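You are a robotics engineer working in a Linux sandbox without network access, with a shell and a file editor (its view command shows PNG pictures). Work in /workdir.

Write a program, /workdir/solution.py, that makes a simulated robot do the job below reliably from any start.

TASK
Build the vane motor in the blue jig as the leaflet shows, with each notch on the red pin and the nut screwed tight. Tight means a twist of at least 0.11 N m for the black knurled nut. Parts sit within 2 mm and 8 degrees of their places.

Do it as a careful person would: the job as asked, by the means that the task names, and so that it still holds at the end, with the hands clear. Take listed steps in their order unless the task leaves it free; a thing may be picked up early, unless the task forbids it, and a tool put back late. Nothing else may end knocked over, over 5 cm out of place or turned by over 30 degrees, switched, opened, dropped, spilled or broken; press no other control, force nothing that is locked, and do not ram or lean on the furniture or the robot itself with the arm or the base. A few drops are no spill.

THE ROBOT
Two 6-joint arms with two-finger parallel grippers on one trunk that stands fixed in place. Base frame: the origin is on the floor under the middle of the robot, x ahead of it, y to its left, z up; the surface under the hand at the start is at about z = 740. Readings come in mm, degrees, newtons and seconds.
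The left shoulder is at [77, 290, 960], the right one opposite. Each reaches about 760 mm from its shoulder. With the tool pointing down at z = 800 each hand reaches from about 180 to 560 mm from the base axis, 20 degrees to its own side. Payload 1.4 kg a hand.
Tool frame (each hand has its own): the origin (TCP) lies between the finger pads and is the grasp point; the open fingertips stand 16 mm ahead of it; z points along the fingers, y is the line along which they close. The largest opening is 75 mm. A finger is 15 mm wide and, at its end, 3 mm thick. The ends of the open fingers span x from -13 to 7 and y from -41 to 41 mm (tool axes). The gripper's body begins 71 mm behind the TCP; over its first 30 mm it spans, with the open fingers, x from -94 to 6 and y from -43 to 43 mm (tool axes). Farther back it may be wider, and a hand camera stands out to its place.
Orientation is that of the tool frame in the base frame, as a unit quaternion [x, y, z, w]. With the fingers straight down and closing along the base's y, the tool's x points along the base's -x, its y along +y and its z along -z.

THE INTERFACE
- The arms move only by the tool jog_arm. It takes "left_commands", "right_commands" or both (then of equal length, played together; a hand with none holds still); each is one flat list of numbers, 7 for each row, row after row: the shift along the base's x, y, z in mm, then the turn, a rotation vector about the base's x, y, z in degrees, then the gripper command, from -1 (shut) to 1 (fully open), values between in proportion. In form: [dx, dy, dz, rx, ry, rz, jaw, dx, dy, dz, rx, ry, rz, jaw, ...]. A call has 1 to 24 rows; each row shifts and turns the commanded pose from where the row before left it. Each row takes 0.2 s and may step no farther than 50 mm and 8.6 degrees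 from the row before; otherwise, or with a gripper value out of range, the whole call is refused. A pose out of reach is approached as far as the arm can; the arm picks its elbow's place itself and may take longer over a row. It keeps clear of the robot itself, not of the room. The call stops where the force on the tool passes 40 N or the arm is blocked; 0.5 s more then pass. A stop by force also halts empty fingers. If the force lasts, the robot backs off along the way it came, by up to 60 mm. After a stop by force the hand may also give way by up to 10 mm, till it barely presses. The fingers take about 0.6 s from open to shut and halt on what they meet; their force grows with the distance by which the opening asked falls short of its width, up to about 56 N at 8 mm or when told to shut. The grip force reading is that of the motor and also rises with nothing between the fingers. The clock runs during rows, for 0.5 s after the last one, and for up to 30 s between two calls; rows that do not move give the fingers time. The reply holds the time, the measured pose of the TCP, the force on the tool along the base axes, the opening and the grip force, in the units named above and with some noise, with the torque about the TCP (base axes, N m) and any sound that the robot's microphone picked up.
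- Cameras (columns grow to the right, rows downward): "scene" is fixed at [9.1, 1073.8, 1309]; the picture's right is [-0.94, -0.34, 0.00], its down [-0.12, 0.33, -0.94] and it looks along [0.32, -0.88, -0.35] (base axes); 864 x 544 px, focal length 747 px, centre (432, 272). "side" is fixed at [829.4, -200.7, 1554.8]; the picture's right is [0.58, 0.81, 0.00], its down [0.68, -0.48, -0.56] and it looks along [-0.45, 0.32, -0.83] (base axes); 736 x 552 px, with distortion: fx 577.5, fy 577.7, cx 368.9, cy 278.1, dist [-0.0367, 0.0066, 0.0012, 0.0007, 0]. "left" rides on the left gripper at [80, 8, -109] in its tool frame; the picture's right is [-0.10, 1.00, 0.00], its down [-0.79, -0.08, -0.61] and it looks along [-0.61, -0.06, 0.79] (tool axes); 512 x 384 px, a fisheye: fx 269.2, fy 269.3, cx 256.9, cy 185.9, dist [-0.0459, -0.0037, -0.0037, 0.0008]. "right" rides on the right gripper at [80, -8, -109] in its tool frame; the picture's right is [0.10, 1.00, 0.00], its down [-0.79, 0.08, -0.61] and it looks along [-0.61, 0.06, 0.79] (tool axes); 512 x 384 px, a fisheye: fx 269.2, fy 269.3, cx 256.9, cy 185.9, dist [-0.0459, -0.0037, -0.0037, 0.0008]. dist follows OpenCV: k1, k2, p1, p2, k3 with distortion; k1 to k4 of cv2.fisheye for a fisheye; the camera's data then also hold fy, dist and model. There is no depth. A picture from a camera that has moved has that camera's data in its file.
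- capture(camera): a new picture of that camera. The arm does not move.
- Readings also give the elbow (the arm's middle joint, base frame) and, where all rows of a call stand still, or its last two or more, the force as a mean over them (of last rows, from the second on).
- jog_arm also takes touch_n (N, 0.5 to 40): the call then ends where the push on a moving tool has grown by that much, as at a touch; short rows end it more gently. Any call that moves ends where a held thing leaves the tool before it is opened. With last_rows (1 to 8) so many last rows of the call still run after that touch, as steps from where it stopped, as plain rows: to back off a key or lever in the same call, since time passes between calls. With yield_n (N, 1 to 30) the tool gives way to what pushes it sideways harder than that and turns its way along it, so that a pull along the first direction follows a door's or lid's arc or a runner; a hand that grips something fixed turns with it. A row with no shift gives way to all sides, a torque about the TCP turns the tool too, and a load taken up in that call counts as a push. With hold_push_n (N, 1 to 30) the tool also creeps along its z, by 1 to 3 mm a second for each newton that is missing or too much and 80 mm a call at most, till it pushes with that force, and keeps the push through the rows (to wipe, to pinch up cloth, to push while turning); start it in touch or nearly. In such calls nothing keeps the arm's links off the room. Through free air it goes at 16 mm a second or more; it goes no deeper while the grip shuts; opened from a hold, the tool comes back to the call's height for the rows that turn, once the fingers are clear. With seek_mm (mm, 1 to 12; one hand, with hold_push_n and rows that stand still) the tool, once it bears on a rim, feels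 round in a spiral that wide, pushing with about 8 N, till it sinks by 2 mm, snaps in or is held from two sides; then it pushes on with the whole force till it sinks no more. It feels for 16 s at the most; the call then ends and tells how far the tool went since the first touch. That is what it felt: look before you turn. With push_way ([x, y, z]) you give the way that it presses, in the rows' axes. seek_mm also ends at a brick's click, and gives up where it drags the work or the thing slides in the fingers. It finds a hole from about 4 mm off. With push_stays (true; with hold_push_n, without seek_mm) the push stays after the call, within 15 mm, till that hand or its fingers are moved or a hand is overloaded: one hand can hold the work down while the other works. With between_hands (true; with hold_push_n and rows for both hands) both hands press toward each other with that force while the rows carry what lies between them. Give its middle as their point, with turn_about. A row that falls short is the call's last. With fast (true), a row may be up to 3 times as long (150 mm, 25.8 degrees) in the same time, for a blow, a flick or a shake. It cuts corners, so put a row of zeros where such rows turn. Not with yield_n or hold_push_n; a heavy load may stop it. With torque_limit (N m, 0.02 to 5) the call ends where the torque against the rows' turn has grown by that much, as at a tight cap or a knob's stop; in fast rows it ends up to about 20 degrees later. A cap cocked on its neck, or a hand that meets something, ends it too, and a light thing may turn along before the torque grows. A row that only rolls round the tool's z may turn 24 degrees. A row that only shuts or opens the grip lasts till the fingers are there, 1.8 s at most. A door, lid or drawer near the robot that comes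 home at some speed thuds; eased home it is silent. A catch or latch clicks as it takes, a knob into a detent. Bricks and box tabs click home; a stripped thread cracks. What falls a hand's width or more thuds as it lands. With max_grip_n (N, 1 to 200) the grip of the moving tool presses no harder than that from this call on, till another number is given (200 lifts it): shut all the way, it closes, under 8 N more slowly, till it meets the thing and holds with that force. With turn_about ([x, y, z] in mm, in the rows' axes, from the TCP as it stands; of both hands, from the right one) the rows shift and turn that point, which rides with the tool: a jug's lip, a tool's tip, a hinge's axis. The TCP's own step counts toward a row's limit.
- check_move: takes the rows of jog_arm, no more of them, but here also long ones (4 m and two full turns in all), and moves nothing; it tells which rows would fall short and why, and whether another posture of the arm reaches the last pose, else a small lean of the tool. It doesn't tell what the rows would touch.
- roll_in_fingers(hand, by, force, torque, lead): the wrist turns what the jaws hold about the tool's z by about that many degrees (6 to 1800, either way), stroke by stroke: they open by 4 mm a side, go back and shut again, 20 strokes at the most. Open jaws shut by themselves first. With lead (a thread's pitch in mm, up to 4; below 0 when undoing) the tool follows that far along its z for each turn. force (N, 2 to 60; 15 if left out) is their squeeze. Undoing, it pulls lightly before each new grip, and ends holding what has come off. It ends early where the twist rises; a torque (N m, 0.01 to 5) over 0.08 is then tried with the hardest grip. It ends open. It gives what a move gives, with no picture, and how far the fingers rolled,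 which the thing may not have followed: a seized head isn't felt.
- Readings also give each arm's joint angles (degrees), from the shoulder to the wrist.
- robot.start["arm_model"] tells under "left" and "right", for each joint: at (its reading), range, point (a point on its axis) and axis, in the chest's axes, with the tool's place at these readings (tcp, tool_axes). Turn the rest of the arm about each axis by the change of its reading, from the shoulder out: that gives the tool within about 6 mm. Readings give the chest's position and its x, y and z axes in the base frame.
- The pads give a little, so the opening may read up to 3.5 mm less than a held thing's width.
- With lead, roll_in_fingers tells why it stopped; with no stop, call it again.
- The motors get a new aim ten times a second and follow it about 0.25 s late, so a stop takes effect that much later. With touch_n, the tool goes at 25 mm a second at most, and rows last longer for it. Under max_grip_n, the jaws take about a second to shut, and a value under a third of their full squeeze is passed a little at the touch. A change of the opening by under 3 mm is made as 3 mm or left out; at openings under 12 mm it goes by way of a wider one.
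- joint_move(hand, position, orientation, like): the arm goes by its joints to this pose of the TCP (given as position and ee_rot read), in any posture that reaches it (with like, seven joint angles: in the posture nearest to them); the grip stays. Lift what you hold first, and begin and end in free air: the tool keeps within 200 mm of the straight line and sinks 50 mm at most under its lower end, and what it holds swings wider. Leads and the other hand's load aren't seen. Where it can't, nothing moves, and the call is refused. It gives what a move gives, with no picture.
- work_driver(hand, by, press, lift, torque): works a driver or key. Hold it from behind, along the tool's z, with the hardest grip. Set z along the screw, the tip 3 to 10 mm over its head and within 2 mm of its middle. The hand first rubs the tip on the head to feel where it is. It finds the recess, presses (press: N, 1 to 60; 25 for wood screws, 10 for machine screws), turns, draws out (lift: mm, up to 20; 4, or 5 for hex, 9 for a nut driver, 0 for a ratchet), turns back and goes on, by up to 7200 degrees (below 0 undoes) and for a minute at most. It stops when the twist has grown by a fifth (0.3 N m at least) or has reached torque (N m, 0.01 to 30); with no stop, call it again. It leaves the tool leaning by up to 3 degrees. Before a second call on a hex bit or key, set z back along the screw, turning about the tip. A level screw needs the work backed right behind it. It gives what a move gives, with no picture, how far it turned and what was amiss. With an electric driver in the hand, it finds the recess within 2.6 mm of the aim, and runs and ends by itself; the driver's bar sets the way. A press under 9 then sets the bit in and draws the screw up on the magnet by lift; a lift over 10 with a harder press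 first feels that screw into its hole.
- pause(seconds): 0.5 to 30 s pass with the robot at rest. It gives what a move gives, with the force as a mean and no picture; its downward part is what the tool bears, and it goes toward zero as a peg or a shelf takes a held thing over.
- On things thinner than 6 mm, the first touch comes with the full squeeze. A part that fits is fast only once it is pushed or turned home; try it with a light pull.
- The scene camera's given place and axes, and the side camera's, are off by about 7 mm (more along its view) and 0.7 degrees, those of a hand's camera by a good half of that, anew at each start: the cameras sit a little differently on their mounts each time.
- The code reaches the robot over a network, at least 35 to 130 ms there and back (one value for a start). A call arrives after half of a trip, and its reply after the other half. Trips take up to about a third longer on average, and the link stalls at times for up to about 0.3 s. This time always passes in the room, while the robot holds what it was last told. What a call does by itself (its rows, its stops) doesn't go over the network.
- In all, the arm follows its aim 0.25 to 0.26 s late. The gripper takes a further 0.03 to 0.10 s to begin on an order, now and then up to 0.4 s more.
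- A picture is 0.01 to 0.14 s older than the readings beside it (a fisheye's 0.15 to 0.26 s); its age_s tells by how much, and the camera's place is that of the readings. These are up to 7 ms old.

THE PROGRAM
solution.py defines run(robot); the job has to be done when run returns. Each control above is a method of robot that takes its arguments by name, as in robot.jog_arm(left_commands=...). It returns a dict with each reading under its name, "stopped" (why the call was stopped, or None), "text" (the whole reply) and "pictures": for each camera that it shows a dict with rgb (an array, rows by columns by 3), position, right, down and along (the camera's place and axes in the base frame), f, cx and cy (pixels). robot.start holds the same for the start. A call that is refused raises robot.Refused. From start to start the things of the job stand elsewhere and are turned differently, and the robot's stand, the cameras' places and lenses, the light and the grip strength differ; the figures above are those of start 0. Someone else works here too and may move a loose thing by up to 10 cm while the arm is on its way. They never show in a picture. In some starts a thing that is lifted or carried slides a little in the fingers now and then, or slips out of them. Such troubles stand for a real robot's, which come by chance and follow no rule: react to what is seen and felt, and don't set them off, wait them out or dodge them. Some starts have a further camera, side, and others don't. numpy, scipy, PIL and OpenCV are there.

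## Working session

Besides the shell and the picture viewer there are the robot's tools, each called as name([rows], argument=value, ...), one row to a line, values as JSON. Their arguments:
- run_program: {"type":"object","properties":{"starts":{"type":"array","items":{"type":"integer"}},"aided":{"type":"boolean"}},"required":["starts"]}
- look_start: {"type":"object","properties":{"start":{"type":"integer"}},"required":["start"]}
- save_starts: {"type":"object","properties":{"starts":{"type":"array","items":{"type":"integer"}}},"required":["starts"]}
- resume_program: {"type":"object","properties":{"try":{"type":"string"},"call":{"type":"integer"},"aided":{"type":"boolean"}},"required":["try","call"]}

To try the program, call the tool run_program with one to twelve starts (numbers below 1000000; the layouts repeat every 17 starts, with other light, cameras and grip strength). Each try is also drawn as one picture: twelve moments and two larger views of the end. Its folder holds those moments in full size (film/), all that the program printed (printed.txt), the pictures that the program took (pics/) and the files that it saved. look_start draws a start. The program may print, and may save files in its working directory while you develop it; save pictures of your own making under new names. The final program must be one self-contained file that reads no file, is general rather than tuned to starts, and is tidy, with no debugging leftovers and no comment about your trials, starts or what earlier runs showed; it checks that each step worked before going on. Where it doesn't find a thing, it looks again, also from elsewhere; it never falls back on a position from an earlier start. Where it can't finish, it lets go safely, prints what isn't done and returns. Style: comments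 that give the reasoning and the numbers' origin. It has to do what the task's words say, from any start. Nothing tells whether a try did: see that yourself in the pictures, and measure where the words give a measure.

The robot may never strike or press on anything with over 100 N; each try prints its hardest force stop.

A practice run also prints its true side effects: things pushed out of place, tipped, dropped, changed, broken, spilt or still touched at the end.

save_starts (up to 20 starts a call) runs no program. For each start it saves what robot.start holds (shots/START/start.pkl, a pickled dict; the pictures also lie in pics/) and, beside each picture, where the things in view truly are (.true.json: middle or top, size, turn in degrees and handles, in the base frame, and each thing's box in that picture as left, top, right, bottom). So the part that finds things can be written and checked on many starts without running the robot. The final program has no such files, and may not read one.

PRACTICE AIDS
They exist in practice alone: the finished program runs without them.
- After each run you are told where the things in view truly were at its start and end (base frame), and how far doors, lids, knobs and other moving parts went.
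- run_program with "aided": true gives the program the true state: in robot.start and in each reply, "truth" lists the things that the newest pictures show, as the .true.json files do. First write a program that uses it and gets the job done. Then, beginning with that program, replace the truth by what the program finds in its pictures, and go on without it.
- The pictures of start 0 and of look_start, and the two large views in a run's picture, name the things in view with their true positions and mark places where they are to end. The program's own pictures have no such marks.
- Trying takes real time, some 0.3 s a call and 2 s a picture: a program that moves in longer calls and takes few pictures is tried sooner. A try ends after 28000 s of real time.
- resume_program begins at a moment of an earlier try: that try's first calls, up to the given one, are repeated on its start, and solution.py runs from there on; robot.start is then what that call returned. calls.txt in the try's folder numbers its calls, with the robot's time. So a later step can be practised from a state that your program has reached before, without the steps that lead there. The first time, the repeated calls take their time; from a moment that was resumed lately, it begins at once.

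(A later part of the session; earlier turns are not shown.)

```bash
cd /workdir && cat src/b_vision.py src/c_arm.py
```

```text
# ---------------------------------------------------------------- pictures

def sample(image, pixels, kind=cv2.INTER_LINEAR):
    """The image at a two-dimensional array of pixel positions; zero outside it."""
    return cv2.remap(image, pixels.astype(np.float32), None, kind)


def edge_field(image, blur):
    """Per pixel the cosine and sine of twice the gradient's angle, faded where it is weak."""
    smooth = cv2.GaussianBlur(image, (0, 0), blur)
    dx, dy = (cv2.Sobel(smooth, cv2.CV_32F, *order, scale=1 / 8) for order in ((1, 0), (0, 1)))
    xx, yy, xy = (dx * dx).sum(2), (dy * dy).sum(2), (dx * dy).sum(2)
    return np.dstack([xx - yy, 2 * xy]) / (xx + yy + 12)[..., None]


class Picture:
    """One picture of a hand camera. Its place follows the arm's newest calibration."""

    def __init__(self, arm, data):
        self.arm, self.lens = arm, data
        self.rgb = data['rgb'].astype(np.float32)
        self.joints = arm.joints
        self.fingers = Fingers(arm.opening)
        self.edges = edge_field(self.rgb, 0.9)
        self.free = self.free_part()
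        self.locate()

    def locate(self):
        self.tool = self.arm.truly(self.joints)
        self.camera = self.tool @ self.arm.eye()

    def free_part(self):
        """1 where neither the gripper (all rows from 268 on) nor the lens's rim shows."""
        rows, columns = np.indices(self.rgb.shape[:2])
        hidden = (rows > 268) | (np.hypot(columns - self.lens['cx'], rows - self.lens['cy']) > 262)
        hidden = hidden.astype(np.uint8)
        for side in (1, -1):
            corners = self.through_lens(carry(inverse(self.arm.eye()), self.fingers.corners(side)))
            for k in range(0, len(corners) - 3, 3):
                cv2.fillConvexPoly(hidden, cv2.convexHull(np.int32(corners[k:k + 6].round())), 1)
        hidden[[0, -1]] = hidden[:, [0, -1]] = 1
        return 1 - cv2.dilate(hidden, np.ones((5, 5))).astype(np.float32)

    def drift(self, earlier):
        """By how many pixels the scene has moved since an earlier picture."""
        before, now = (np.uint8(picture.rgb.mean(2)) for picture in (earlier, self))
        corners = cv2.goodFeaturesToTrack(before, 60, 0.02, 8, mask=np.uint8(self.free))
        if corners is None:
            return 0
        found = cv2.calcOpticalFlowPyrLK(before, now, corners, None)[0]
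        return np.percentile(np.linalg.norm(found - corners, axis=2), 70)  # a held thing stays put

    def through_lens(self, points):
        radius = np.hypot(points[..., 0], points[..., 1]) + 1e-9
        angle = np.minimum(np.arctan2(radius, points[..., 2]), 1.4)
        scale = angle * np.polyval([*self.lens['dist'][::-1], 1], angle * angle) / radius
        return np.stack([self.lens['f'] * scale * points[..., 0] + self.lens['cx'],
                         self.lens['fy'] * scale * points[..., 1] + self.lens['cy']], -1)

    def project(self, points):
        return self.through_lens(carry(inverse(self.camera), points))

    def shows(self, points):
        return sample(self.free, self.project(points)[None])[0] > 0.9

    def colours(self, points):
        return sample(self.rgb, self.project(points)[None])[0]

    def red(self, points):
        """Which points show the vanes' red: 1.7 to 2.4 times their green, where bronze has 1.2."""
        colours = self.colours(points)
        return (colours[:, 0] > 1.45 * colours[:, 1]) & self.shows(points)

    def in_view(self, points, blockers):
        """Which points none of the blockers hides."""
        free = np.ones(len(points), bool)
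        for thing in blockers:
            if free.any():
                local = inverse(thing.frame)
                free[free] = ~thing.shape.hides(carry(local, points[free]), carry(local, self.camera[:3, 3]))
        return free

    def across(self, points, tangents):
        """Pixels of edge points, the edges' normals there, and the pixels per mm along them."""
        pixels = self.project(points)
        along = (self.project(points + 0.01 * tangents) - pixels) / 0.01
        length = np.linalg.norm(along, axis=1) + 1e-9
        return pixels, along[:, ::-1] * [1, -1] / length[:, None], length

    def nearest_edges(self, pixels, normals, reach):
        """How far along each normal the likeliest edge lies, and how strong it is."""
        steps = np.arange(-reach - 1, reach + 1.01, 0.5)
        line = pixels[:, None] + normals[:, None] * steps[:, None]
        profile = sum(sample(self.rgb, line + k * normals[:, None, ::-1] * [1, -1], cv2.INTER_CUBIC)
                      for k in (-1, 0, 1)) / 3
        change = (profile[:, 3:] - profile[:, :-3]) / 1.5
        slope = np.linalg.norm(change, axis=2)
        before, peak, after = slope[:, :-2], slope[:, 1:-1], slope[:, 2:]
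        strength = np.where((peak > before) & (peak >= after) & (peak > 3.5), peak, 0)
        offset = steps[1:-4] + 0.75 + np.clip(
            0.25 * (before - after) / np.minimum(before - 2 * peak + after, -1e-6), -0.5, 0.5)
        # The lens spreads the brighter side over the darker one by up to a quarter pixel.
        offset += 0.17 * np.sign(change.sum(2))[:, 1:-1] * np.minimum(strength / 40, 1.5)
        merit = strength / (strength + 10) * np.exp(-0.5 * (offset / (0.6 * reach)) ** 2)
        best = np.arange(len(pixels)), merit.argmax(1)
        return offset[best], strength[best]


def usable_edges(shape, frame, picture, blockers):
    """The shape's edge samples that nothing hides and no neighbouring edge blurs."""
    points, tangents, source = shape.seen_from(carry(inverse(frame), picture.camera[:3, 3]))
    world = carry(frame, points)
    good = picture.shows(world) | isinstance(shape, Fingers)
    good[good] = picture.in_view(world[good], blockers)
    pixels, normals, length = picture.across(world[good], tangents[good] @ frame[:3, :3].T)
    aside = np.abs(normals @ pixels.T - (normals * pixels).sum(1)[:, None])
    close = np.linalg.norm(pixels[:, None] - pixels, axis=2) ** 2 - aside ** 2 < 1.6 ** 2
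    blurred = (close & (aside > 0.7) & (aside < 2.8)).any(1)
    # From afar that leaves too little of a bearing, but its rings blur alike on all sides.
    good[good] = ~(blurred & (blurred.sum() < 0.6 * len(blurred))) & (length > 0.3)
    return points[good], tangents[good], source[good]


class Fit:
    """Pulls a shape from a guessed pose onto the edges in some pictures.

    doubt holds the guess's six standard deviations along the given axes. The
    results are frame, information (of the pictures alone, for one pixel of
    noise), count of samples, and support, the share of them that found an edge.
    """

    def __init__(self, shape, guess, pictures, doubt, axes=np.eye(3), blockers=(), reach=4):
        turn = np.kron(np.eye(2), axes)
        prior = turn @ np.diag(1 / doubt ** 2) @ turn.T
        self.frame = guess
        for number, pixels in enumerate((reach, reach, 3, 2, 2)):
            if number % 2 == 0:
                edges = [usable_edges(shape, self.frame, p, blockers) for p in pictures]
            rows = [self.measure(p, *e, pixels) for p, e in zip(pictures, edges) if len(e[0])]
            rows = np.concatenate(rows) if rows else np.zeros((0, 9))
            slopes, offset, strength, self.source = rows[:, :6], *rows[:, 6:].T
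            twist = np.zeros(6)
            for width in (0.5 * pixels, 0.3 * pixels, 0.2 * pixels):
                weight = strength / (strength + 15) / (1 + ((offset - slopes @ twist) / width) ** 2)
                self.information = slopes.T * weight @ slopes
                twist = np.linalg.solve(self.information + prior,
                                        slopes.T @ (weight * offset) + prior @ gap(self.frame, guess))
            self.frame = moved(self.frame, twist)
        self.found = (strength > 0) & (np.abs(offset - slopes @ twist) < 0.8)
        self.count = len(rows)
        self.support = self.found.sum() / (self.count + 5)

    def measure(self, picture, points, tangents, source, reach):
        world = carry(self.frame, points)
        pixels, normals, _ = picture.across(world, tangents @ self.frame[:3, :3].T)
        slopes = np.stack([((picture.project(world + 0.01 * way) - pixels) * normals).sum(1) / 0.01
                           for way in np.eye(3)], 1)
        return np.column_stack([slopes, np.cross(world - self.frame[:3, 3], slopes),
                                *picture.nearest_edges(pixels, normals, reach), source])

    def support_of(self, prism):
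        own = self.source == prism
        return self.found[own].sum() / (own.sum() + 3)


def best_fit(shape, guesses, picture, doubt, **options):
    """Edges lie a few pixels apart, so a fit may catch on the wrong one; several starts cure that."""
    return max((Fit(shape, guess, [picture], doubt, **options) for guess in guesses),
               key=lambda fit: fit.support)


def search(shape, guess, pictures, span, step, yaws=(0,), most=120):
    """Poses round the guess, one for each yaw, the best match of the outline first."""
    line = np.linspace(-span, span, 2 * int(span / step) + 1)
    shifts = np.stack(np.meshgrid(line, line, [0]), -1).reshape(-1, 3)
    chosen = np.flatnonzero(shape.outline)[::shape.outline.sum() // most + 1]
    results = []
    for yaw in yaws:
        frame = guess @ upright(0, 0, 0, yaw)
        points = carry(frame, shape.points[chosen])
        match, count = 0, len(chosen) / 4  # a glimpse of a few samples is not a match
        for picture in pictures:
            x, y = picture.across(points, shape.tangents[chosen] @ frame[:3, :3].T)[1].T
            pixels = picture.project(points + shifts[:, None])
            free = sample(picture.free, pixels)
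            agreement = (sample(picture.edges, pixels) * np.c_[x * x - y * y, 2 * x * y]).sum(2)
            match, count = match + (agreement * free).sum(1), count + free.sum(1)
        score = match / count
        results.append((score.max(), pose(shifts[score.argmax()]) @ frame))
    return [frame for _, frame in sorted(results, key=lambda result: -result[0])]


# ---------------------------------------------------------------- the arms

JOINTS = [0, 1, 3, 4, 5, 6]  # of the seven that the robot lists, one is fixed
SHOULDER, ELBOW, WRIST = 1, 2, [3, 4, 5]
# How far friction lets each joint trail its aim, measured by small steps; each arm refines it.
TRAIL = np.radians([0.25, 0.75, 0.6, 0.45, 0.5, 0.35])
# A pulse of one row moves a wrist joint once it passes the trail, then by 1 / 2.3 of the rest.
PULSE_GAIN = 2.3
STIFFNESS = np.array([80, 80, 80, 40, 10, 10]) * 1000.0  # N mm per radian, from the force readings
SAFE = TABLE + 100  # the tallest thing, the finished motor, stands 88 mm high
# The robot lets no corner of the open fingers, the gripper or the camera come
# nearer than x = 163 under z = 860, where its own beam is, nor within 70 mm of the
# axis of the arm's own shoulder (found with check_move).
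BEAM_X, BEAM_Z, MAST = 163 + 4, 860 + 8, 70 + 25
HAND = np.array([[x, side * y, z, 1] for side in (1, -1) for x, y, z in (
    (7, 44, 16), (-6, 44, 16), (7, 56, -35), (-60, 56, -35), (10, 65, -50), (-98, 65, -50),
    (104, 18, -118), (95, 18, -97))]).T
# An arm's unknown errors, in this order, and how large each tends to be.
OFFSET, SAG, BASE, EYE = slice(0, 6), slice(6, 12), slice(12, 15), slice(15, 21)
ERROR_SIZES = np.r_[np.radians([2.5] * 6), np.radians([0.01, 0.3, 0.3, 0.6, 0.6, 0.01]) / 100,
                    [8, 5, 5], spread(4, 0.4)]


class Kinematics:
    """Where one arm's tool is for given joint readings, as the motors have it and in truth."""

    def __init__(self, start, hand):
        self.hand, self.side = hand, 1 if hand == 'left' else -1
        model, camera = start['arm_model'][hand], start['pictures'][hand]
        chest = pose(start['chest position'], squared(start['chest axes']))
        self.zero = np.radians(model['at'])[JOINTS]
        self.limits = np.radians(model['range'])[JOINTS].T
        self.pivots = carry(chest, model['point'])[JOINTS]
        axes = np.array(model['axis'])[JOINTS] @ chest[:3, :3].T
        self.axes = axes / np.linalg.norm(axes, axis=1)[:, None]
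        self.home = chest @ pose(model['tcp'], squared(model['tool_axes']))
        self.mount = inverse(self.home) @ pose(
            camera['position'], squared([camera['right'], camera['down'], camera['along']]))
        self.errors = np.zeros(len(ERROR_SIZES))
        self.bend = 29  # the least for the elbow: a straighter arm creeps, and reads forces that are not there

    def chain(self, joints):
        """The tool's pose by the model, and its twist for a unit turn of each joint."""
        turns, pivots = rotation(self.axes * (joints - self.zero)[..., None]), self.pivots[..., None]
        links = pose((pivots - turns @ pivots)[..., 0], turns)
        frames = np.stack(list(itertools.accumulate(np.moveaxis(links, -3, 0), np.matmul)), -3)
        tool = frames[..., -1, :, :] @ self.home
        axes = frames[..., :3, :3] @ self.axes[..., None]
        arms = (frames[..., :3, :3] @ pivots)[..., 0] + frames[..., :3, 3] - tool[..., None, :3, 3]
        return tool, np.concatenate([skew(arms) @ axes, axes], -2)[..., 0].swapaxes(-1, -2)

    def solve(self, frame, joints):
        """Joint angles for a pose, starting from the given ones, and whether they reach it."""
        weight = np.array([1, 1, 1, 200, 200, 200])
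        for _ in range(16):
            tool, slopes = self.chain(joints)
            error, slopes = (gap(tool, frame) * weight)[..., None], slopes.swapaxes(-1, -2) * weight
            size = np.linalg.norm(error, axis=-2, keepdims=True)
            if size.max() < 0.02:
                break
            normal = slopes @ slopes.swapaxes(-1, -2) + np.eye(6) * np.minimum(100, 5 * size)
            step = np.linalg.solve(normal, slopes @ error)[..., 0]
            step *= 0.6 / np.maximum(0.6, np.abs(step).max(-1, keepdims=True))
            joints = np.clip(joints + step, *self.limits)
        return joints, size[..., 0, 0] < 0.02

    def levers(self, joints):
        """The lever of the hand's weight about each joint; the weight sits 100 mm behind the TCP."""
        tool, slopes = self.chain(joints)
        return -(slopes[..., :3, :] + 100 * skew(tool[..., :3, 2]) @ slopes[..., 3:, :])[..., 2, :]

    def true_joints(self, joints):
        joints = joints + self.errors[OFFSET]
        return joints + self.errors[SAG] * self.levers(joints)

    def truly(self, joints):
        return pose(self.errors[BASE]) @ self.chain(self.true_joints(joints))[0]

    def eye(self):
        """The camera in the tool frame."""
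        return moved(self.mount, self.errors[EYE])

    def joints_for(self, frames):
        """The readings at which the tool is truly at these poses, and the degrees left to any limit.

        Those are -inf where a pose is out of reach.
        """
        way = frames[..., :2, 3] - self.pivots[0, :2]
        azimuth = np.degrees(np.arctan2(way[..., 1], way[..., 0]))
        roll = wrapped(heading(frames) - azimuth)
        guess = np.stack(np.broadcast_arrays(-self.side * azimuth, 40, 75, 60, 90, self.side * roll), -1)
        joints, reached = self.solve(pose(-self.errors[BASE]) @ frames, np.radians(guess))
        joints = joints - self.errors[SAG] * self.levers(joints) - self.errors[OFFSET]
        low = np.maximum(self.limits[0], np.radians([-180, -180, self.bend, -180, 0, -180]))
        room = np.degrees(np.minimum(joints - low, self.limits[1] - joints).min(-1))
        x, y, z, _ = np.moveaxis(self.chain(joints)[0] @ HAND, -2, 0)
        clear = (((x > BEAM_X) | (z > BEAM_Z)) & (np.hypot(x - self.pivots[0, 0], y - self.pivots[0, 1]) > MAST)).all(-1)
        return joints, np.where(reached & clear, room, -np.inf)

    def hidden(self, frames, thing):
        """The share of a thing's top that the beam's edge (x = 157, z = 850 in pictures) hides from the camera."""
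        x, _, z = np.moveaxis((frames @ self.mount)[..., :3, 3], -1, 0)
        middle, radius = carry(thing.frame, UP * thing.shape.high[2]), thing.shape.radius + 5
        return ramp(157 + (157 - x) * (850 - middle[2]) / np.maximum(z - 850, 1), middle[0] - radius, middle[0] + radius)

    def reaching(self, frame):
        """The readings for a pose; if it is too far the wrist leans in, if too near the hand moves out."""
        joints, room = self.joints_for(frame)
        if room > 1:
            return joints
        way = np.r_[frame[:2, 3] - self.pivots[0, :2], 0]
        axis = np.cross(way, UP) / np.linalg.norm(way)
        changes = [change for size in np.r_[0.5:6:0.5, 6:45:3] for change in (
            np.r_[0, 0, 0, np.radians(size) * axis], [2 * size, 0, 0, 0, 0, 0],
            np.r_[0, 0, 0, np.radians(size) * UP], np.r_[0, 0, 0, np.radians(-size) * UP])]
        joints, room = self.joints_for(moved(frame, np.array(changes)))
        if room.max() <= 1:
            raise Trouble(f'the {self.hand} arm cannot reach {frame[:3, 3].round()}')
        return joints[np.argmax(room > 1)]

    def straight(self, start, goal):
        """Joint waypoints, 20 mm apart, of the straight way between two poses."""
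        twist = gap(start, goal)
        count = int(np.linalg.norm(twist[:3]) / 20) + 1
        return [self.reaching(moved(start, twist * (k + 1) / count)) for k in range(count)]


class Arm(Kinematics):
    """Moves one arm. Every move is laid out in joint angles, because friction acts joint by joint."""

    def __init__(self, robot, hand):
        super().__init__(robot.start, hand)
        self.robot, self.rows = robot, []
        self.aim, self.jaw, self.load = self.zero.copy(), 1.0, 0.0
        self.bias, self.trail = np.zeros(6), TRAIL.copy()  # bias: against unmodelled weight
        self.breakaway = TRAIL[WRIST]
        self.adrift = False  # after a stop, until the robot's command is known again
        self.note(robot.start)

    def note(self, reply):
        """Keeps the readings of a reply: the angles, good to 0.06 degrees, refined by the pose."""
        self.reply = reply
        listed = np.radians(reply[self.hand + '_joint angles'])[JOINTS]
        read = pose(reply[self.hand + '_position'], Rotation.from_quat(reply[self.hand + '_ee_rot']).as_matrix())
        tool, slopes = self.chain(listed)
        weight = np.radians(0.06) / spread(0.15, 0.06)
        error, slopes = gap(tool, read) * weight, slopes * weight[:, None]
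        self.joints = listed + np.linalg.solve(slopes.T @ slopes + np.eye(6), slopes.T @ error)
        self.opening = reply[self.hand + '_grip_width']

    def tool(self):
        return self.truly(self.joints)

    def slopes_at(self, point):
        """The twist of a point of the tool for a unit turn of each joint."""
        tool, slopes = self.chain(self.true_joints(self.joints))
        return lever(tool[:3, :3] @ point) @ slopes

    def resting(self, joints):
        """The aims that hold the joints there, midway in their friction, with the load in the hand."""
        return joints + self.bias + self.load * self.chain(joints)[1][..., 2, :] / STIFFNESS

    def queue(self, aims):
        """Adds rows that take the command through these joint aims; a step over the limits is split."""
        for aim in np.clip(aims, *self.limits):
            whole = gap(self.chain(self.aim)[0], self.chain(aim)[0])
            count = int(max(np.linalg.norm(whole[:3]) / 48, np.degrees(np.linalg.norm(whole[3:])) / 8.3)) + 1
            frames = self.chain(np.linspace(self.aim, aim, count + 1))[0]
            self.rows += [[*step[:3], *np.degrees(step[3:]), self.jaw]
                          for step in gap(frames[:-1], frames[1:]).round(9)]
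            self.aim = aim

    def order(self, control, **arguments):
        """Calls one of the robot's controls; returns why it fell short, if it did."""
        try:
            self.note(control(**arguments))
            why = self.reply['stopped'] or 'out of reach' * ('out of reach' in self.reply['text'])
        except self.robot.Refused as refusal:
            why = str(refusal)
        if why:
            if 'torque' not in why: print('!! STOP call', LOG.base + len(LOG.log), why[:70], [line[:150] for line in self.reply['text'].split('\n') if 'out of reach' in line])  # DEBUG
            self.aim, self.adrift = self.joints.copy(), True
        return why

    def play(self, **options):
        """Sends the queued rows. A stop is trouble, except that under a torque limit it is returned."""
        rows, self.rows, why = self.rows, [], ''
        while rows and not why:
            commands = {self.hand + '_commands': np.ravel(rows[:24]).tolist()}
            rows, why = rows[24:], self.order(self.robot.jog_arm, **commands, **options)
        if why and 'torque_limit' in options:
            return why
        if self.adrift:
            self.regain()
        if why:
            raise (Lost if 'left the tool' in why else Trouble)(f'the {self.hand} arm fell short: {why}')
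        return ''

    def regain(self):
        """After a stop the robot's command is unknown; a joint move to the present pose sets it anew."""
        self.aim, self.adrift = self.joints.copy(), False
        self.order(self.robot.joint_move, hand=self.hand, position=self.reply[self.hand + '_position'],
                   orientation=self.reply[self.hand + '_ee_rot'], like=self.reply[self.hand + '_joint angles'])

    def glide(self, path, speed):
        """Queues a ride through joint aims at up to speed (mm/s; 4 mm count as a degree of the tool).

        It always ends at 30 mm/s, so that the joints always trail alike when they stop.
        """
        path = np.array([self.aim, *path])
        twists = (self.chain((path[1:] + path[:-1]) / 2)[1] @ np.diff(path, axis=0)[..., None])[..., 0]
        lengths = np.maximum(np.linalg.norm(twists[:, :3], axis=1), 4 * np.degrees(np.linalg.norm(twists[:, 3:], axis=1)))
        marks = np.r_[0, np.cumsum(lengths + 1e-3)]
        for count in itertools.count(1):
            row = np.arange(count)
            pace = np.minimum(np.minimum(12 + 10 * row, 6 + 7 * row[::-1]), 0.2 * speed)
            if pace.sum() >= marks[-1]:
                break
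        at = np.cumsum(pace) / pace.sum() * marks[-1]
        self.queue(np.stack([np.interp(at, marks, column) for column in path.T], 1))

    def follow(self, path, speed=160, free=True, **options):
        """Goes through joint waypoints, each aim leading by what its joint trails.

        free: nothing is touched, so a joint that was running at the end shows by its miss
        how far off its lead is.
        """
        path = np.array([self.joints, *path])
        steps = np.diff(path, axis=0)
        lead = self.trail * np.tanh(3 * steps / self.trail)
        self.queue([self.resting(path[0]) + lead[0]])
        self.glide(self.resting(path[1:]) + lead, speed)
        self.queue([self.aim] * 2)
        stop = self.play(**options)
        if free and np.linalg.norm(gap(self.truly(path[-1]), self.tool())[:3]) > 12:  # far more than friction explains
            print('!! adrift', LOG.base + len(LOG.log), report(gap(self.truly(path[-1]), self.tool())), np.degrees(self.joints).round())  # DEBUG
            return self.regain()
        miss = np.clip(path[-1] - self.joints, -0.01, 0.01) * (free & (np.abs(steps[-1]) > 1.2 * self.trail))
        self.bias += 0.2 * miss
        self.trail = np.clip(self.trail + 0.2 * miss * np.sign(steps[-1]), 0.5 * TRAIL, 2 * TRAIL)
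        LOG.notes.append(('follow', len(LOG.log), steps[-1], path[-1] - self.joints, self.bias.copy(), self.trail.copy(), free, self.load))  # DEBUG
        return stop

    def line(self, goal, speed=80, free=True):
        """Moves the tool straight to a pose."""
        self.follow(self.straight(self.tool(), goal), speed, free)

    def drop_in(self, goal):
        """Comes down onto a pose anew from 10 mm above: a short, direct move would end in a jump."""
        self.follow([self.reaching(raised(goal, 10)), self.reaching(goal)], 60)

    def touch_down(self, goal):
        """Goes down to a pose and beyond, and tells whether something stopped the tool.

        A free move ends at most 4 mm high. The last aim, 14 mm beyond, presses with 6 N.
        """
        for depth in (8, 14):
            self.line(raised(goal, -depth), 30, False)
            if self.tool()[2, 3] > goal[2, 3] - depth + 4.5:
                return True
        return False

    def travel(self, goal, hang=0.0):
        """Goes up to the safe height, across by the joints and down. hang: of a load, under the tips."""
        level = SAFE + 18 + hang
        start = self.tool()
        if apart(start, goal) < 20 and np.linalg.norm(gap(start, goal)[3:]) < 0.15:
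            return self.line(goal, 120)
        over = raised(goal, max(0, level - goal[2, 3]))
        path = self.straight(start, raised(start, max(0, level - start[2, 3])))
        for joints in np.linspace(path[-1], self.reaching(over), 9)[1:]:
            between = self.truly(joints)
            path.append(self.reaching(raised(between, max(0, level - between[2, 3]))))
        self.follow(path + self.straight(over, goal) * int(over[2, 3] > goal[2, 3]))

    def peck(self, goal, point, depth, lift):
        """Brings a point of the tool down onto its goal, aiming depth (mm) beyond it.

        Friction makes a slow push end in a jump of millimetres, but a short pulse moves a
        wrist joint by tenths. So the wrist aims the point (after a lift, if it rests on something)
        and then the shoulder alone comes down. Each millimetre of depth presses with 0.4 N.
        """
        slopes, used = self.slopes_at(point), [SHOULDER, *WRIST]
        error = gap(self.tool() @ pose(point), goal @ pose(point))
        step, start = np.zeros(6), self.joints
        step[used] = np.linalg.solve(slopes[[0, 1, 2, 5]][:, used], error[[0, 1, 2, 5]])
        taps = np.clip(step[WRIST], -0.025, 0.025)
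        down = np.eye(6)[SHOULDER] * -np.sign(slopes[2, SHOULDER])
        high = self.resting(start) - lift * down * (self.trail + np.radians(0.8))
        self.queue([high] * (2 if lift else 1))
        high[WRIST] += taps
        pulse = high.copy()
        pulse[WRIST] += self.breakaway * np.tanh(taps / 0.0007) + (PULSE_GAIN - 1) * taps
        low = high.copy()
        low[SHOULDER] = (self.resting(start) + step + down * (self.trail + depth / abs(slopes[2, SHOULDER])))[SHOULDER]
        self.queue([pulse, high, (high + low) / 2, low, low, low])
        self.play()
        # What a tap fell short by shows how much of the pulse went into breaking away.
        short = (taps - (self.joints - start)[WRIST]) * np.sign(taps) * (np.abs(taps) > 0.001)
        self.breakaway = np.clip(self.breakaway + np.clip(0.7 * short, -0.003, 0.003), 0.002, 0.03)
        LOG.notes.append(('peck', len(LOG.log), step, self.joints - start, self.breakaway.copy()))  # DEBUG

    def set_jaw(self, opening):
        """Sets the opening for the next rows; the 75 mm span the command's range in proportion."""
        self.jaw = opening / 37.5 - 1

    def grip(self, opening):
        """Queues taking the strain off the joints, so that nothing jumps, and then moving the fingers."""
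        self.queue([self.resting(self.joints)])
        self.set_jaw(opening)
        self.queue([self.aim] * 2)

    def capture(self):
        return Picture(self, self.robot.capture(camera=self.hand)['pictures'][self.hand])

    def look(self):
        """A picture taken at rest. A stretched arm creeps on for a while, and its pictures lag by degrees."""
        picture = self.capture()
        for _ in range(4 if np.degrees(self.joints[ELBOW]) < 50 else 0):
            if self.order(self.robot.pause, seconds=0.5):
                self.regain()
            earlier, picture = picture, self.capture()
            if (drift := picture.drift(earlier)) > 0.3: print('   drift', round(drift, 1), round(np.degrees(self.joints[ELBOW])))  # DEBUG
            if picture.drift(earlier) < 0.5:
                break
        return picture
```

```bash
cd /workdir && cat src/d_bench.py src/e_plan.py
```

```text
# ---------------------------------------------------------------- finding things, and calibrating on the jig

CELL = 1.5  # of the maps of the bench
GRID = np.stack(np.meshgrid(np.arange(100, 760, CELL), np.arange(-440, 440, CELL), [0.0],
                            indexing='ij'), -1)[:, :, 0]
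ON_BENCH = spread([6, 6, 2.5], [0.6, 0.6, 6])  # doubt about a thing that stands on the bench


def ring(inner, outer, length=0, yaw=0):
    """A kernel that averages over a ring, or with a length over a band round a line."""
    line = np.arange(-int((outer + length / 2) / CELL), int((outer + length / 2) / CELL) + 1) * CELL
    place = (line[:, None] + 1j * line) * np.exp(-1j * np.radians(yaw))
    distance = np.hypot(np.maximum(np.abs(place.real) - length / 2, 0), place.imag)
    kernel = (distance >= inner) & (distance <= outer)
    return np.float32(kernel / kernel.sum()), np.angle(place)


class Map:
    """A picture laid onto the level plane at some height over the bench.

    Colours are logarithms relative to the green bench's, so light and colour cast drop out.
    """

    def __init__(self, picture, height):
        pixels = picture.project(GRID + UP * (TABLE + height))
        self.rgb = sample(picture.rgb, pixels)
        # What lies far off or at a slant is too coarse to count much.
        far = np.linalg.norm(GRID + UP * TABLE - picture.camera[:3, 3], axis=2)
        self.weight = sample(picture.free, pixels) * np.float32(np.minimum(300 / far, 1) ** 4)
        colour = np.log(self.rgb + 8)
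        near = self.weight > 0.5 * self.weight.max()
        if near.any():
            green = 2 * colour[..., 1] - colour[..., 0] - colour[..., 2]
            colour -= np.median(colour[near & (green >= np.percentile(green[near], 75))], axis=0)
        self.light = colour.mean(2)
        self.warm = colour[..., 0] - colour[..., 2]
        self.bare = np.float32((self.light < 0.45) & (np.abs(self.warm) < 0.2))
        self.edges = edge_field(self.rgb, 0.8)

    def mean(self, layer, *band):
        kernel = ring(*band)[0]
        seen = self.weight > 0
        return (cv2.filter2D(layer * seen, -1, kernel)
                / np.maximum(cv2.filter2D(np.float32(seen), -1, kernel), 0.6))

    def circle(self, radius):
        """Near 1 at the middle of a circular edge of this radius."""
        kernel, angle = ring(radius - CELL / 2, radius + CELL / 2)
        edges = self.edges * (self.weight > 0)[..., None]
        return -(cv2.filter2D(edges[..., 0], -1, np.float32(kernel * np.cos(2 * angle)))
                 - cv2.filter2D(edges[..., 1], -1, np.float32(kernel * np.sin(2 * angle))))


# For each shape: the height of its top face, and how much each place of a map looks like it.
# The rotor's slots are edges that run across a circle of 14 mm, and so count below zero.
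LOOKS = {
    JIG: (15, lambda m: ramp(m.mean(m.warm, 50, 75) - m.mean(m.warm, 0, 40), 0.1, 1.5)),
    HOLDER: (15, lambda m: np.max([m.mean(m.light, 0, 20, 145, yaw) - m.mean(np.abs(m.light), 34, 44, 145, yaw)
                                   for yaw in range(0, 180, 12)], axis=0) * 1.5),
    LOWER_PLATE: (10, lambda m: m.circle(29) * ramp(m.mean(m.warm, 17, 26), 0.1, 0.4)),
    BEARING: (8, lambda m: m.circle(14) * ramp(m.mean(m.warm, 8.5, 11.5) - m.mean(m.warm, 17, 22), 0, 0.2)
              * ramp(m.mean(m.warm, 17, 25), 0.6, 0.3)),
    CYLINDER: (24, lambda m: (m.circle(29) + cv2.dilate(m.circle(22.4), np.ones((3, 3)))) / 2
               * ramp(m.mean(np.abs(m.warm), 17, 27), 0.5, 0.2)),
    ROTOR: (49.5, lambda m: (m.circle(19.7) - m.circle(14)) * ramp(np.abs(m.mean(m.warm, 8, 18)), 0.6, 0.3)),
    NUT: (16, lambda m: m.circle(13.4) * ramp(m.mean(m.light, 0, 12), 0.1, -0.4)),
}
LOOKS[UPPER_PLATE] = LOOKS[LOWER_PLATE]


def candidates(shape, pictures, count, taken=()):
    """The places that look most like the shape in all the pictures together."""
    height, likeness = LOOKS[shape]
    score = weight = 0
    for picture in pictures:
        view = Map(picture, height)
        like = likeness(view)
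        if shape.radius < 30:  # the leaflet's drawings of parts have no bench round them
            like = like * ramp(view.mean(view.bare, 32, 48), 0.15, 0.4)
        # The widening lets pictures agree that are a few millimetres at odds.
        score = score + cv2.dilate(np.float32(like), np.ones((3, 3))) * view.weight
        weight = weight + view.weight
    score = cv2.GaussianBlur(score / (weight + 0.3), (0, 0), 1.2)
    for thing in taken:
        if thing.frame[2, 3] < TABLE + 7:
            score[thing.shape.covers(carry(inverse(thing.frame), GRID))] = 0
    places = []
    while len(places) < count and score.max() > 0.1:
        place = GRID.reshape(-1, 3)[score.argmax()]
        places.append((score.max(), upright(*place[:2], TABLE)))
        score[np.linalg.norm(GRID - place, axis=2) < min(1.6 * shape.radius, 70)] = 0
    return places


class Calibration:
    """Works out both arms' errors, and the jig's place, from pictures of the jig and the fingers."""

    def __init__(self, arms):
        self.arms, self.jig, self.sightings = arms, None, []

    def add(self, picture, fit, of_jig):
        seen = inverse(picture.camera) @ fit.frame
        # Neighbouring samples err alike, hence 1.5 pixels where each is good to a fifth.
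        noise = 1.5 ** 2 * np.linalg.inv(fit.information + np.diag(1 / spread(50, 20) ** 2))
        self.sightings.append((picture.arm, picture.joints, seen, noise, of_jig))
        for _ in range(2 if len(self.sightings) > 12 else 4):
            self.improve()
        picture.locate()

    def improve(self):
        """One Gauss-Newton step for the errors of both arms and the jig's x, y and yaw."""
        size = len(ERROR_SIZES)
        prior = 1 / np.r_[ERROR_SIZES, ERROR_SIZES, 100, 100, 1] ** 2
        normal = np.diag(prior)
        pull = -prior * np.r_[self.arms[0].errors, self.arms[1].errors, 0, 0, 0]
        for arm, joints, seen, noise, of_jig in self.sightings:
            tool = arm.truly(joints)
            camera = tool @ arm.eye()
            thing = camera @ seen
            slopes = np.zeros((6, len(prior)))
            own = slopes[:, size * self.arms.index(arm):]
            own[:, EYE] = lever(thing[:3, 3] - camera[:3, 3]) @ np.kron(np.eye(2), tool[:3, :3])
            if of_jig:
                turns = lever(thing[:3, 3] - tool[:3, 3]) @ arm.chain(arm.true_joints(joints))[1]
                own[:, OFFSET], own[:, SAG], own[:3, BASE] = turns, turns * arm.levers(joints), np.eye(3)
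                slopes[[0, 1, 5], [-3, -2, -1]] = -1
                noise = noise + np.radians(0.15) ** 2 * turns @ turns.T  # the joints' play
            error = gap(thing, self.jig if of_jig else tool)
            weight = np.linalg.inv(noise + np.diag(spread(0.25, 0.1) ** 2))
            normal += slopes.T @ weight @ slopes
            pull += slopes.T @ weight @ error
        step = np.linalg.solve(normal, pull)
        for arm, change in zip(self.arms, (step[:size], step[size:-3])):
            arm.errors = arm.errors + change
        if self.jig is not None:
            self.jig = moved(self.jig, np.r_[step[-3:-1], 0, 0, 0, step[-1]])

    def views_of_jig(self, arm):
        return sum(seer is arm and of_jig for seer, *_, of_jig in self.sightings)

    def see_fingers(self, picture):
        """The open fingers' outline tells where the camera sits on the hand."""
        picture.locate()
        guesses = [picture.tool @ pose((x, y, 0)) for x in (-3, 0, 3) for y in (-3, 0, 3)]
        fit = best_fit(picture.fingers, guesses, picture, spread(4, 0.5), reach=6)
        if fit.support > 0.6:
            self.add(picture, fit, False)

    def find_jig(self, picture):
        """Looks for the jig anywhere in a picture. It has a support over 0.8, its drawing on the leaflet 0.5."""
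        picture.locate()
        for _, place in candidates(JIG, [picture], 2):
            found = search(JIG, place, [picture], 15, 2.5, range(0, 180, 5))[:2]
            fit = best_fit(JIG, [frame @ upright(0, 0, 0, yaw) for frame in found for yaw in (0, 180)],
                           picture, spread(15, 3), reach=6)
            pin = picture.colours(carry(fit.frame, [[*RED_PIN, z] for z in range(30, 62, 4)]))
            if fit.count > 200 and fit.support > 0.7 and (pin[:, 0] > 1.15 * pin[:, 1]).mean() > 0.6:
                return upright(*fit.frame[:2, 3], TABLE, yaw_of(fit.frame))
        return None

    def see_jig(self, picture):
        """Fits the jig near its known place; an arm's first picture may have it 50 mm off."""
        picture.locate()
        if picture.shows(carry(self.jig, JIG.points)).mean() > 0.5:
            span, yaws = (14, (0,)) if self.views_of_jig(picture.arm) else (50, (-5, 0, 5))
            fit = best_fit(JIG, search(JIG, self.jig, [picture], span, 2.5, yaws)[:2], picture, spread(15, 3), reach=6)
            print('   cal', picture.arm.hand, fit.count, round(fit.support, 2), report(gap(self.jig, fit.frame)))  # DEBUG
            if fit.count > 200 and fit.support > 0.6:
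                self.add(picture, fit, True)


# ---------------------------------------------------------------- planning the grips

class Part:
    """How a shape is held.

    width: across the fingers. tips: how far the fingertips stay over its foot. top: where the
    gripped wall ends. period: the turn after which it is the same again (0 if it is round).
    weight: in N, from its size and its metal.
    """

    def __init__(self, width, tips, top, period, weight):
        self.width, self.tips, self.top, self.period, self.weight = width, tips, top, period, weight
        self.wide, self.ajar = min(75, width + max(14, tips / 1.5)), width + 8  # the openings to take it and to let go
        self.small = 20 < width < 30  # too small for its size in a picture to tell its distance


PARTS = {BEARING: Part(28, 3.5, 8, 0, 0.3), LOWER_PLATE: Part(58, 3, 10, 360, 2), UPPER_PLATE: Part(58, 3, 10, 360, 2),
         CYLINDER: Part(58, 12, 24, 360, 2), ROTOR: Part(39.4, 35, 49.5, 90, 2.2), VANE: Part(4, 17, 23, 180, 0),
         NUT: Part(26.8, 7, 16, 0, 0.4)}
LEANS = (-24, -16, -8, 0, 8, 16, 24, 30, 36)  # beyond these the camera comes down among the parts
YAW_STEP = 6


class Seat:
    """Where a thing is to go, with some heights over that place.

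    clear: its foot passes over all that is near. gate: it meets the first close fit.
    loose: it may be let go. aim: the hand makes for this; 4 mm too deep press it down with 2 N.
    play: how far it can be off at the gate, along its x and y.
    """

    def __init__(self, frame, clear=0.0, gate=0.0, loose=1.5, aim=-4.0, play=(0.6, 0.6)):
        self.frame, self.clear, self.gate, self.loose, self.aim, self.play = frame, clear, gate, loose, aim, play

    def at(self, frame):
        return Seat(frame, self.clear, self.gate, self.loose, self.aim, self.play)


class Way:
    """One move of a thing: one of its grips, and the seat, turned the way that the thing arrives."""

    def __init__(self, cost, thing, grips, grip, seat):
        self.cost, self.thing, self.grips, self.grip, self.seat = cost, thing, grips, grip, seat
        self.arm, self.hold = grips.kinds[grip[0]][0], grips.holds[grip]  # hold: the tool in the thing's frame


class Grips:
    """All the ways to hold one shape: a row for each arm and lean, a column for each yaw."""

    def __init__(self, arms, shape):
        self.shape, self.part = shape, PARTS[shape]
        self.step = 180 if shape is VANE else YAW_STEP
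        # A round thing touches each finger along one upright line. A leaning finger reaches
        # lowest with its front corner, so that line is brought nearer to it. A flat vane can
        # be held by either corner, which keeps the fingers away from the rotor's shaft.
        self.kinds = [(arm, lean, across) for arm in arms for lean in LEANS
                      for across in ((3, -3, 6, -5) if shape is VANE else (1 + lean / 12,))]
        self.holds = np.array([[self.hold(yaw, lean, across) for yaw in range(0, 360, self.step)]
                               for _, lean, across in self.kinds])

    def hold(self, yaw, lean, across):
        """across: where the thing's axis crosses the fingertips' edge, along the tool's x."""
        axes = tool_axes(yaw, lean)
        x, y, z = axes @ [across, 0, 16]
        return pose([-x, -y, self.part.tips - (z if self.shape is VANE else (TIPS @ axes[2]).min())], axes)

    def costs(self, frame, rises, opening, obstacles):
        """How awkward each grip is with the thing there and at these heights over it; inf if it can't be."""
        foot = raised(frame, rises[0])
        far = np.linalg.norm(obstacles[:, :2] - foot[:2, 3], axis=1)
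        above = obstacles[:, 2] - foot[2, 3] - self.part.tips + 6 * (self.shape is VANE)
        # Near the tips the fingers are slim; the hand spreads out only higher up.
        near = np.r_[obstacles[(above > 0.1) & (far < np.minimum(opening / 2 + 35 + 3 * above, 200))], [[0, 0, 0]]]
        table = []
        for (arm, lean, across), holds in zip(self.kinds, self.holds):
            joints, room = arm.joints_for(np.array([raised(frame, rise) @ holds for rise in rises]))
            elbow = np.degrees(joints[..., ELBOW])  # the straighter, the more the arm creeps and jumps
            cost = (ramp(elbow, 55, 35) + 2 * ramp(elbow, 35, 20) + ramp(room, 10, 3)).max(0)
            cost += abs(lean - 1) / 20 + 1.5 * ramp(lean, -8, -24) + 0.4 * (abs(across) > 4)
            for rise in (0, SAFE - frame[2, 3]):
                cost += 6 * arm.hidden(raised(frame, rise) @ holds, Thing(self.shape, frame))
            cost[room.min(0) < 3] = np.inf
            for k in np.flatnonzero(np.isfinite(cost)):
                points = carry(inverse(foot @ holds[k]), near)
                clear = min(Fingers(width).clearance(points) for width in (opening, self.part.width))
                x, y, z = points.T
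                in_sight = (x > 30) & (np.abs(y) < 20) & (16 - z > 1.56 * (x - 15))  # between camera and tips
                cost[k] += 3 * ramp(clear, 6, 1.5) + 4 * ramp(in_sight.sum(), 20, 80) if clear > 1.5 else np.inf
            table.append(cost)
        return np.array(table)

    def taking(self, frame, obstacles, balked=()):
        """The costs of taking the thing; the fingers should not come down where they have failed before."""
        local = carry(inverse(frame), obstacles)
        covered = (self.shape.covers(local, -1) & (local[:, 2] > self.shape.high[2] + 3)).any()
        low = frame[2, 3] < TABLE + 10
        lowest = -self.part.tips * (low and self.part.small)  # the fingers feel for the bench beside it
        again = sum(np.abs(wrapped(heading(frame @ self.holds) - yaw, 180)) < 30 for yaw in balked)
        return self.costs(frame, (lowest, 20), self.part.wide, obstacles) + 10 * covered * low + 4 * again

    def putting(self, seat, obstacles):
        return self.costs(seat.frame, (max(1.5, seat.loose - 2.5), seat.clear + 6), self.part.ajar, obstacles)

    def longest_turn(self, frame, rises, opening, obstacles):
        """The grip from which the hand can turn farthest clockwise round the thing, and how far."""
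        easy = self.costs(frame, rises, opening, obstacles) < 2.5
        easy &= np.array([lean >= 0 for _, lean, _ in self.kinds])[:, None]
        runs = np.array([[np.argmin(np.roll(row[::-1], k + 1)) for k in range(len(row))] for row in easy])
        return np.unravel_index(runs.argmax(), runs.shape), (runs.max() - 1) * self.step

    def turns(self):
        """The shifts of the columns that leave the thing as it is."""
        return range(0, 360 // self.step, max(1, self.part.period // self.step))

    def best_way(self, thing, seat, taking, putting, turns):
        """The cheapest way by two tables of costs, with the seat turned by one of the given shifts."""
        total = np.array([taking + np.roll(putting, -turn, 1) for turn in turns])
        turn, kind, yaw = np.unravel_index(total.argmin(), total.shape)
        return Way(total.min(), thing, self, (kind, yaw), seat.at(seat.frame @ upright(0, 0, 0, turns[turn] * self.step)))

    def by_way_of(self, thing, stop, taking, stopping, putting):
        """The first leg of the cheapest way that sets the thing down at a stop and takes it anew."""
        putting = np.min([np.roll(putting, -turn, 1) for turn in self.turns()], axis=0)
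        ways = []
        for turn in range(360 // self.step):
            ways.append(self.best_way(thing, stop, taking, stopping, [turn]))
            ways[-1].cost += (np.roll(stopping, -turn, 1) + putting).min()
        return min(ways, key=lambda way: way.cost)
```

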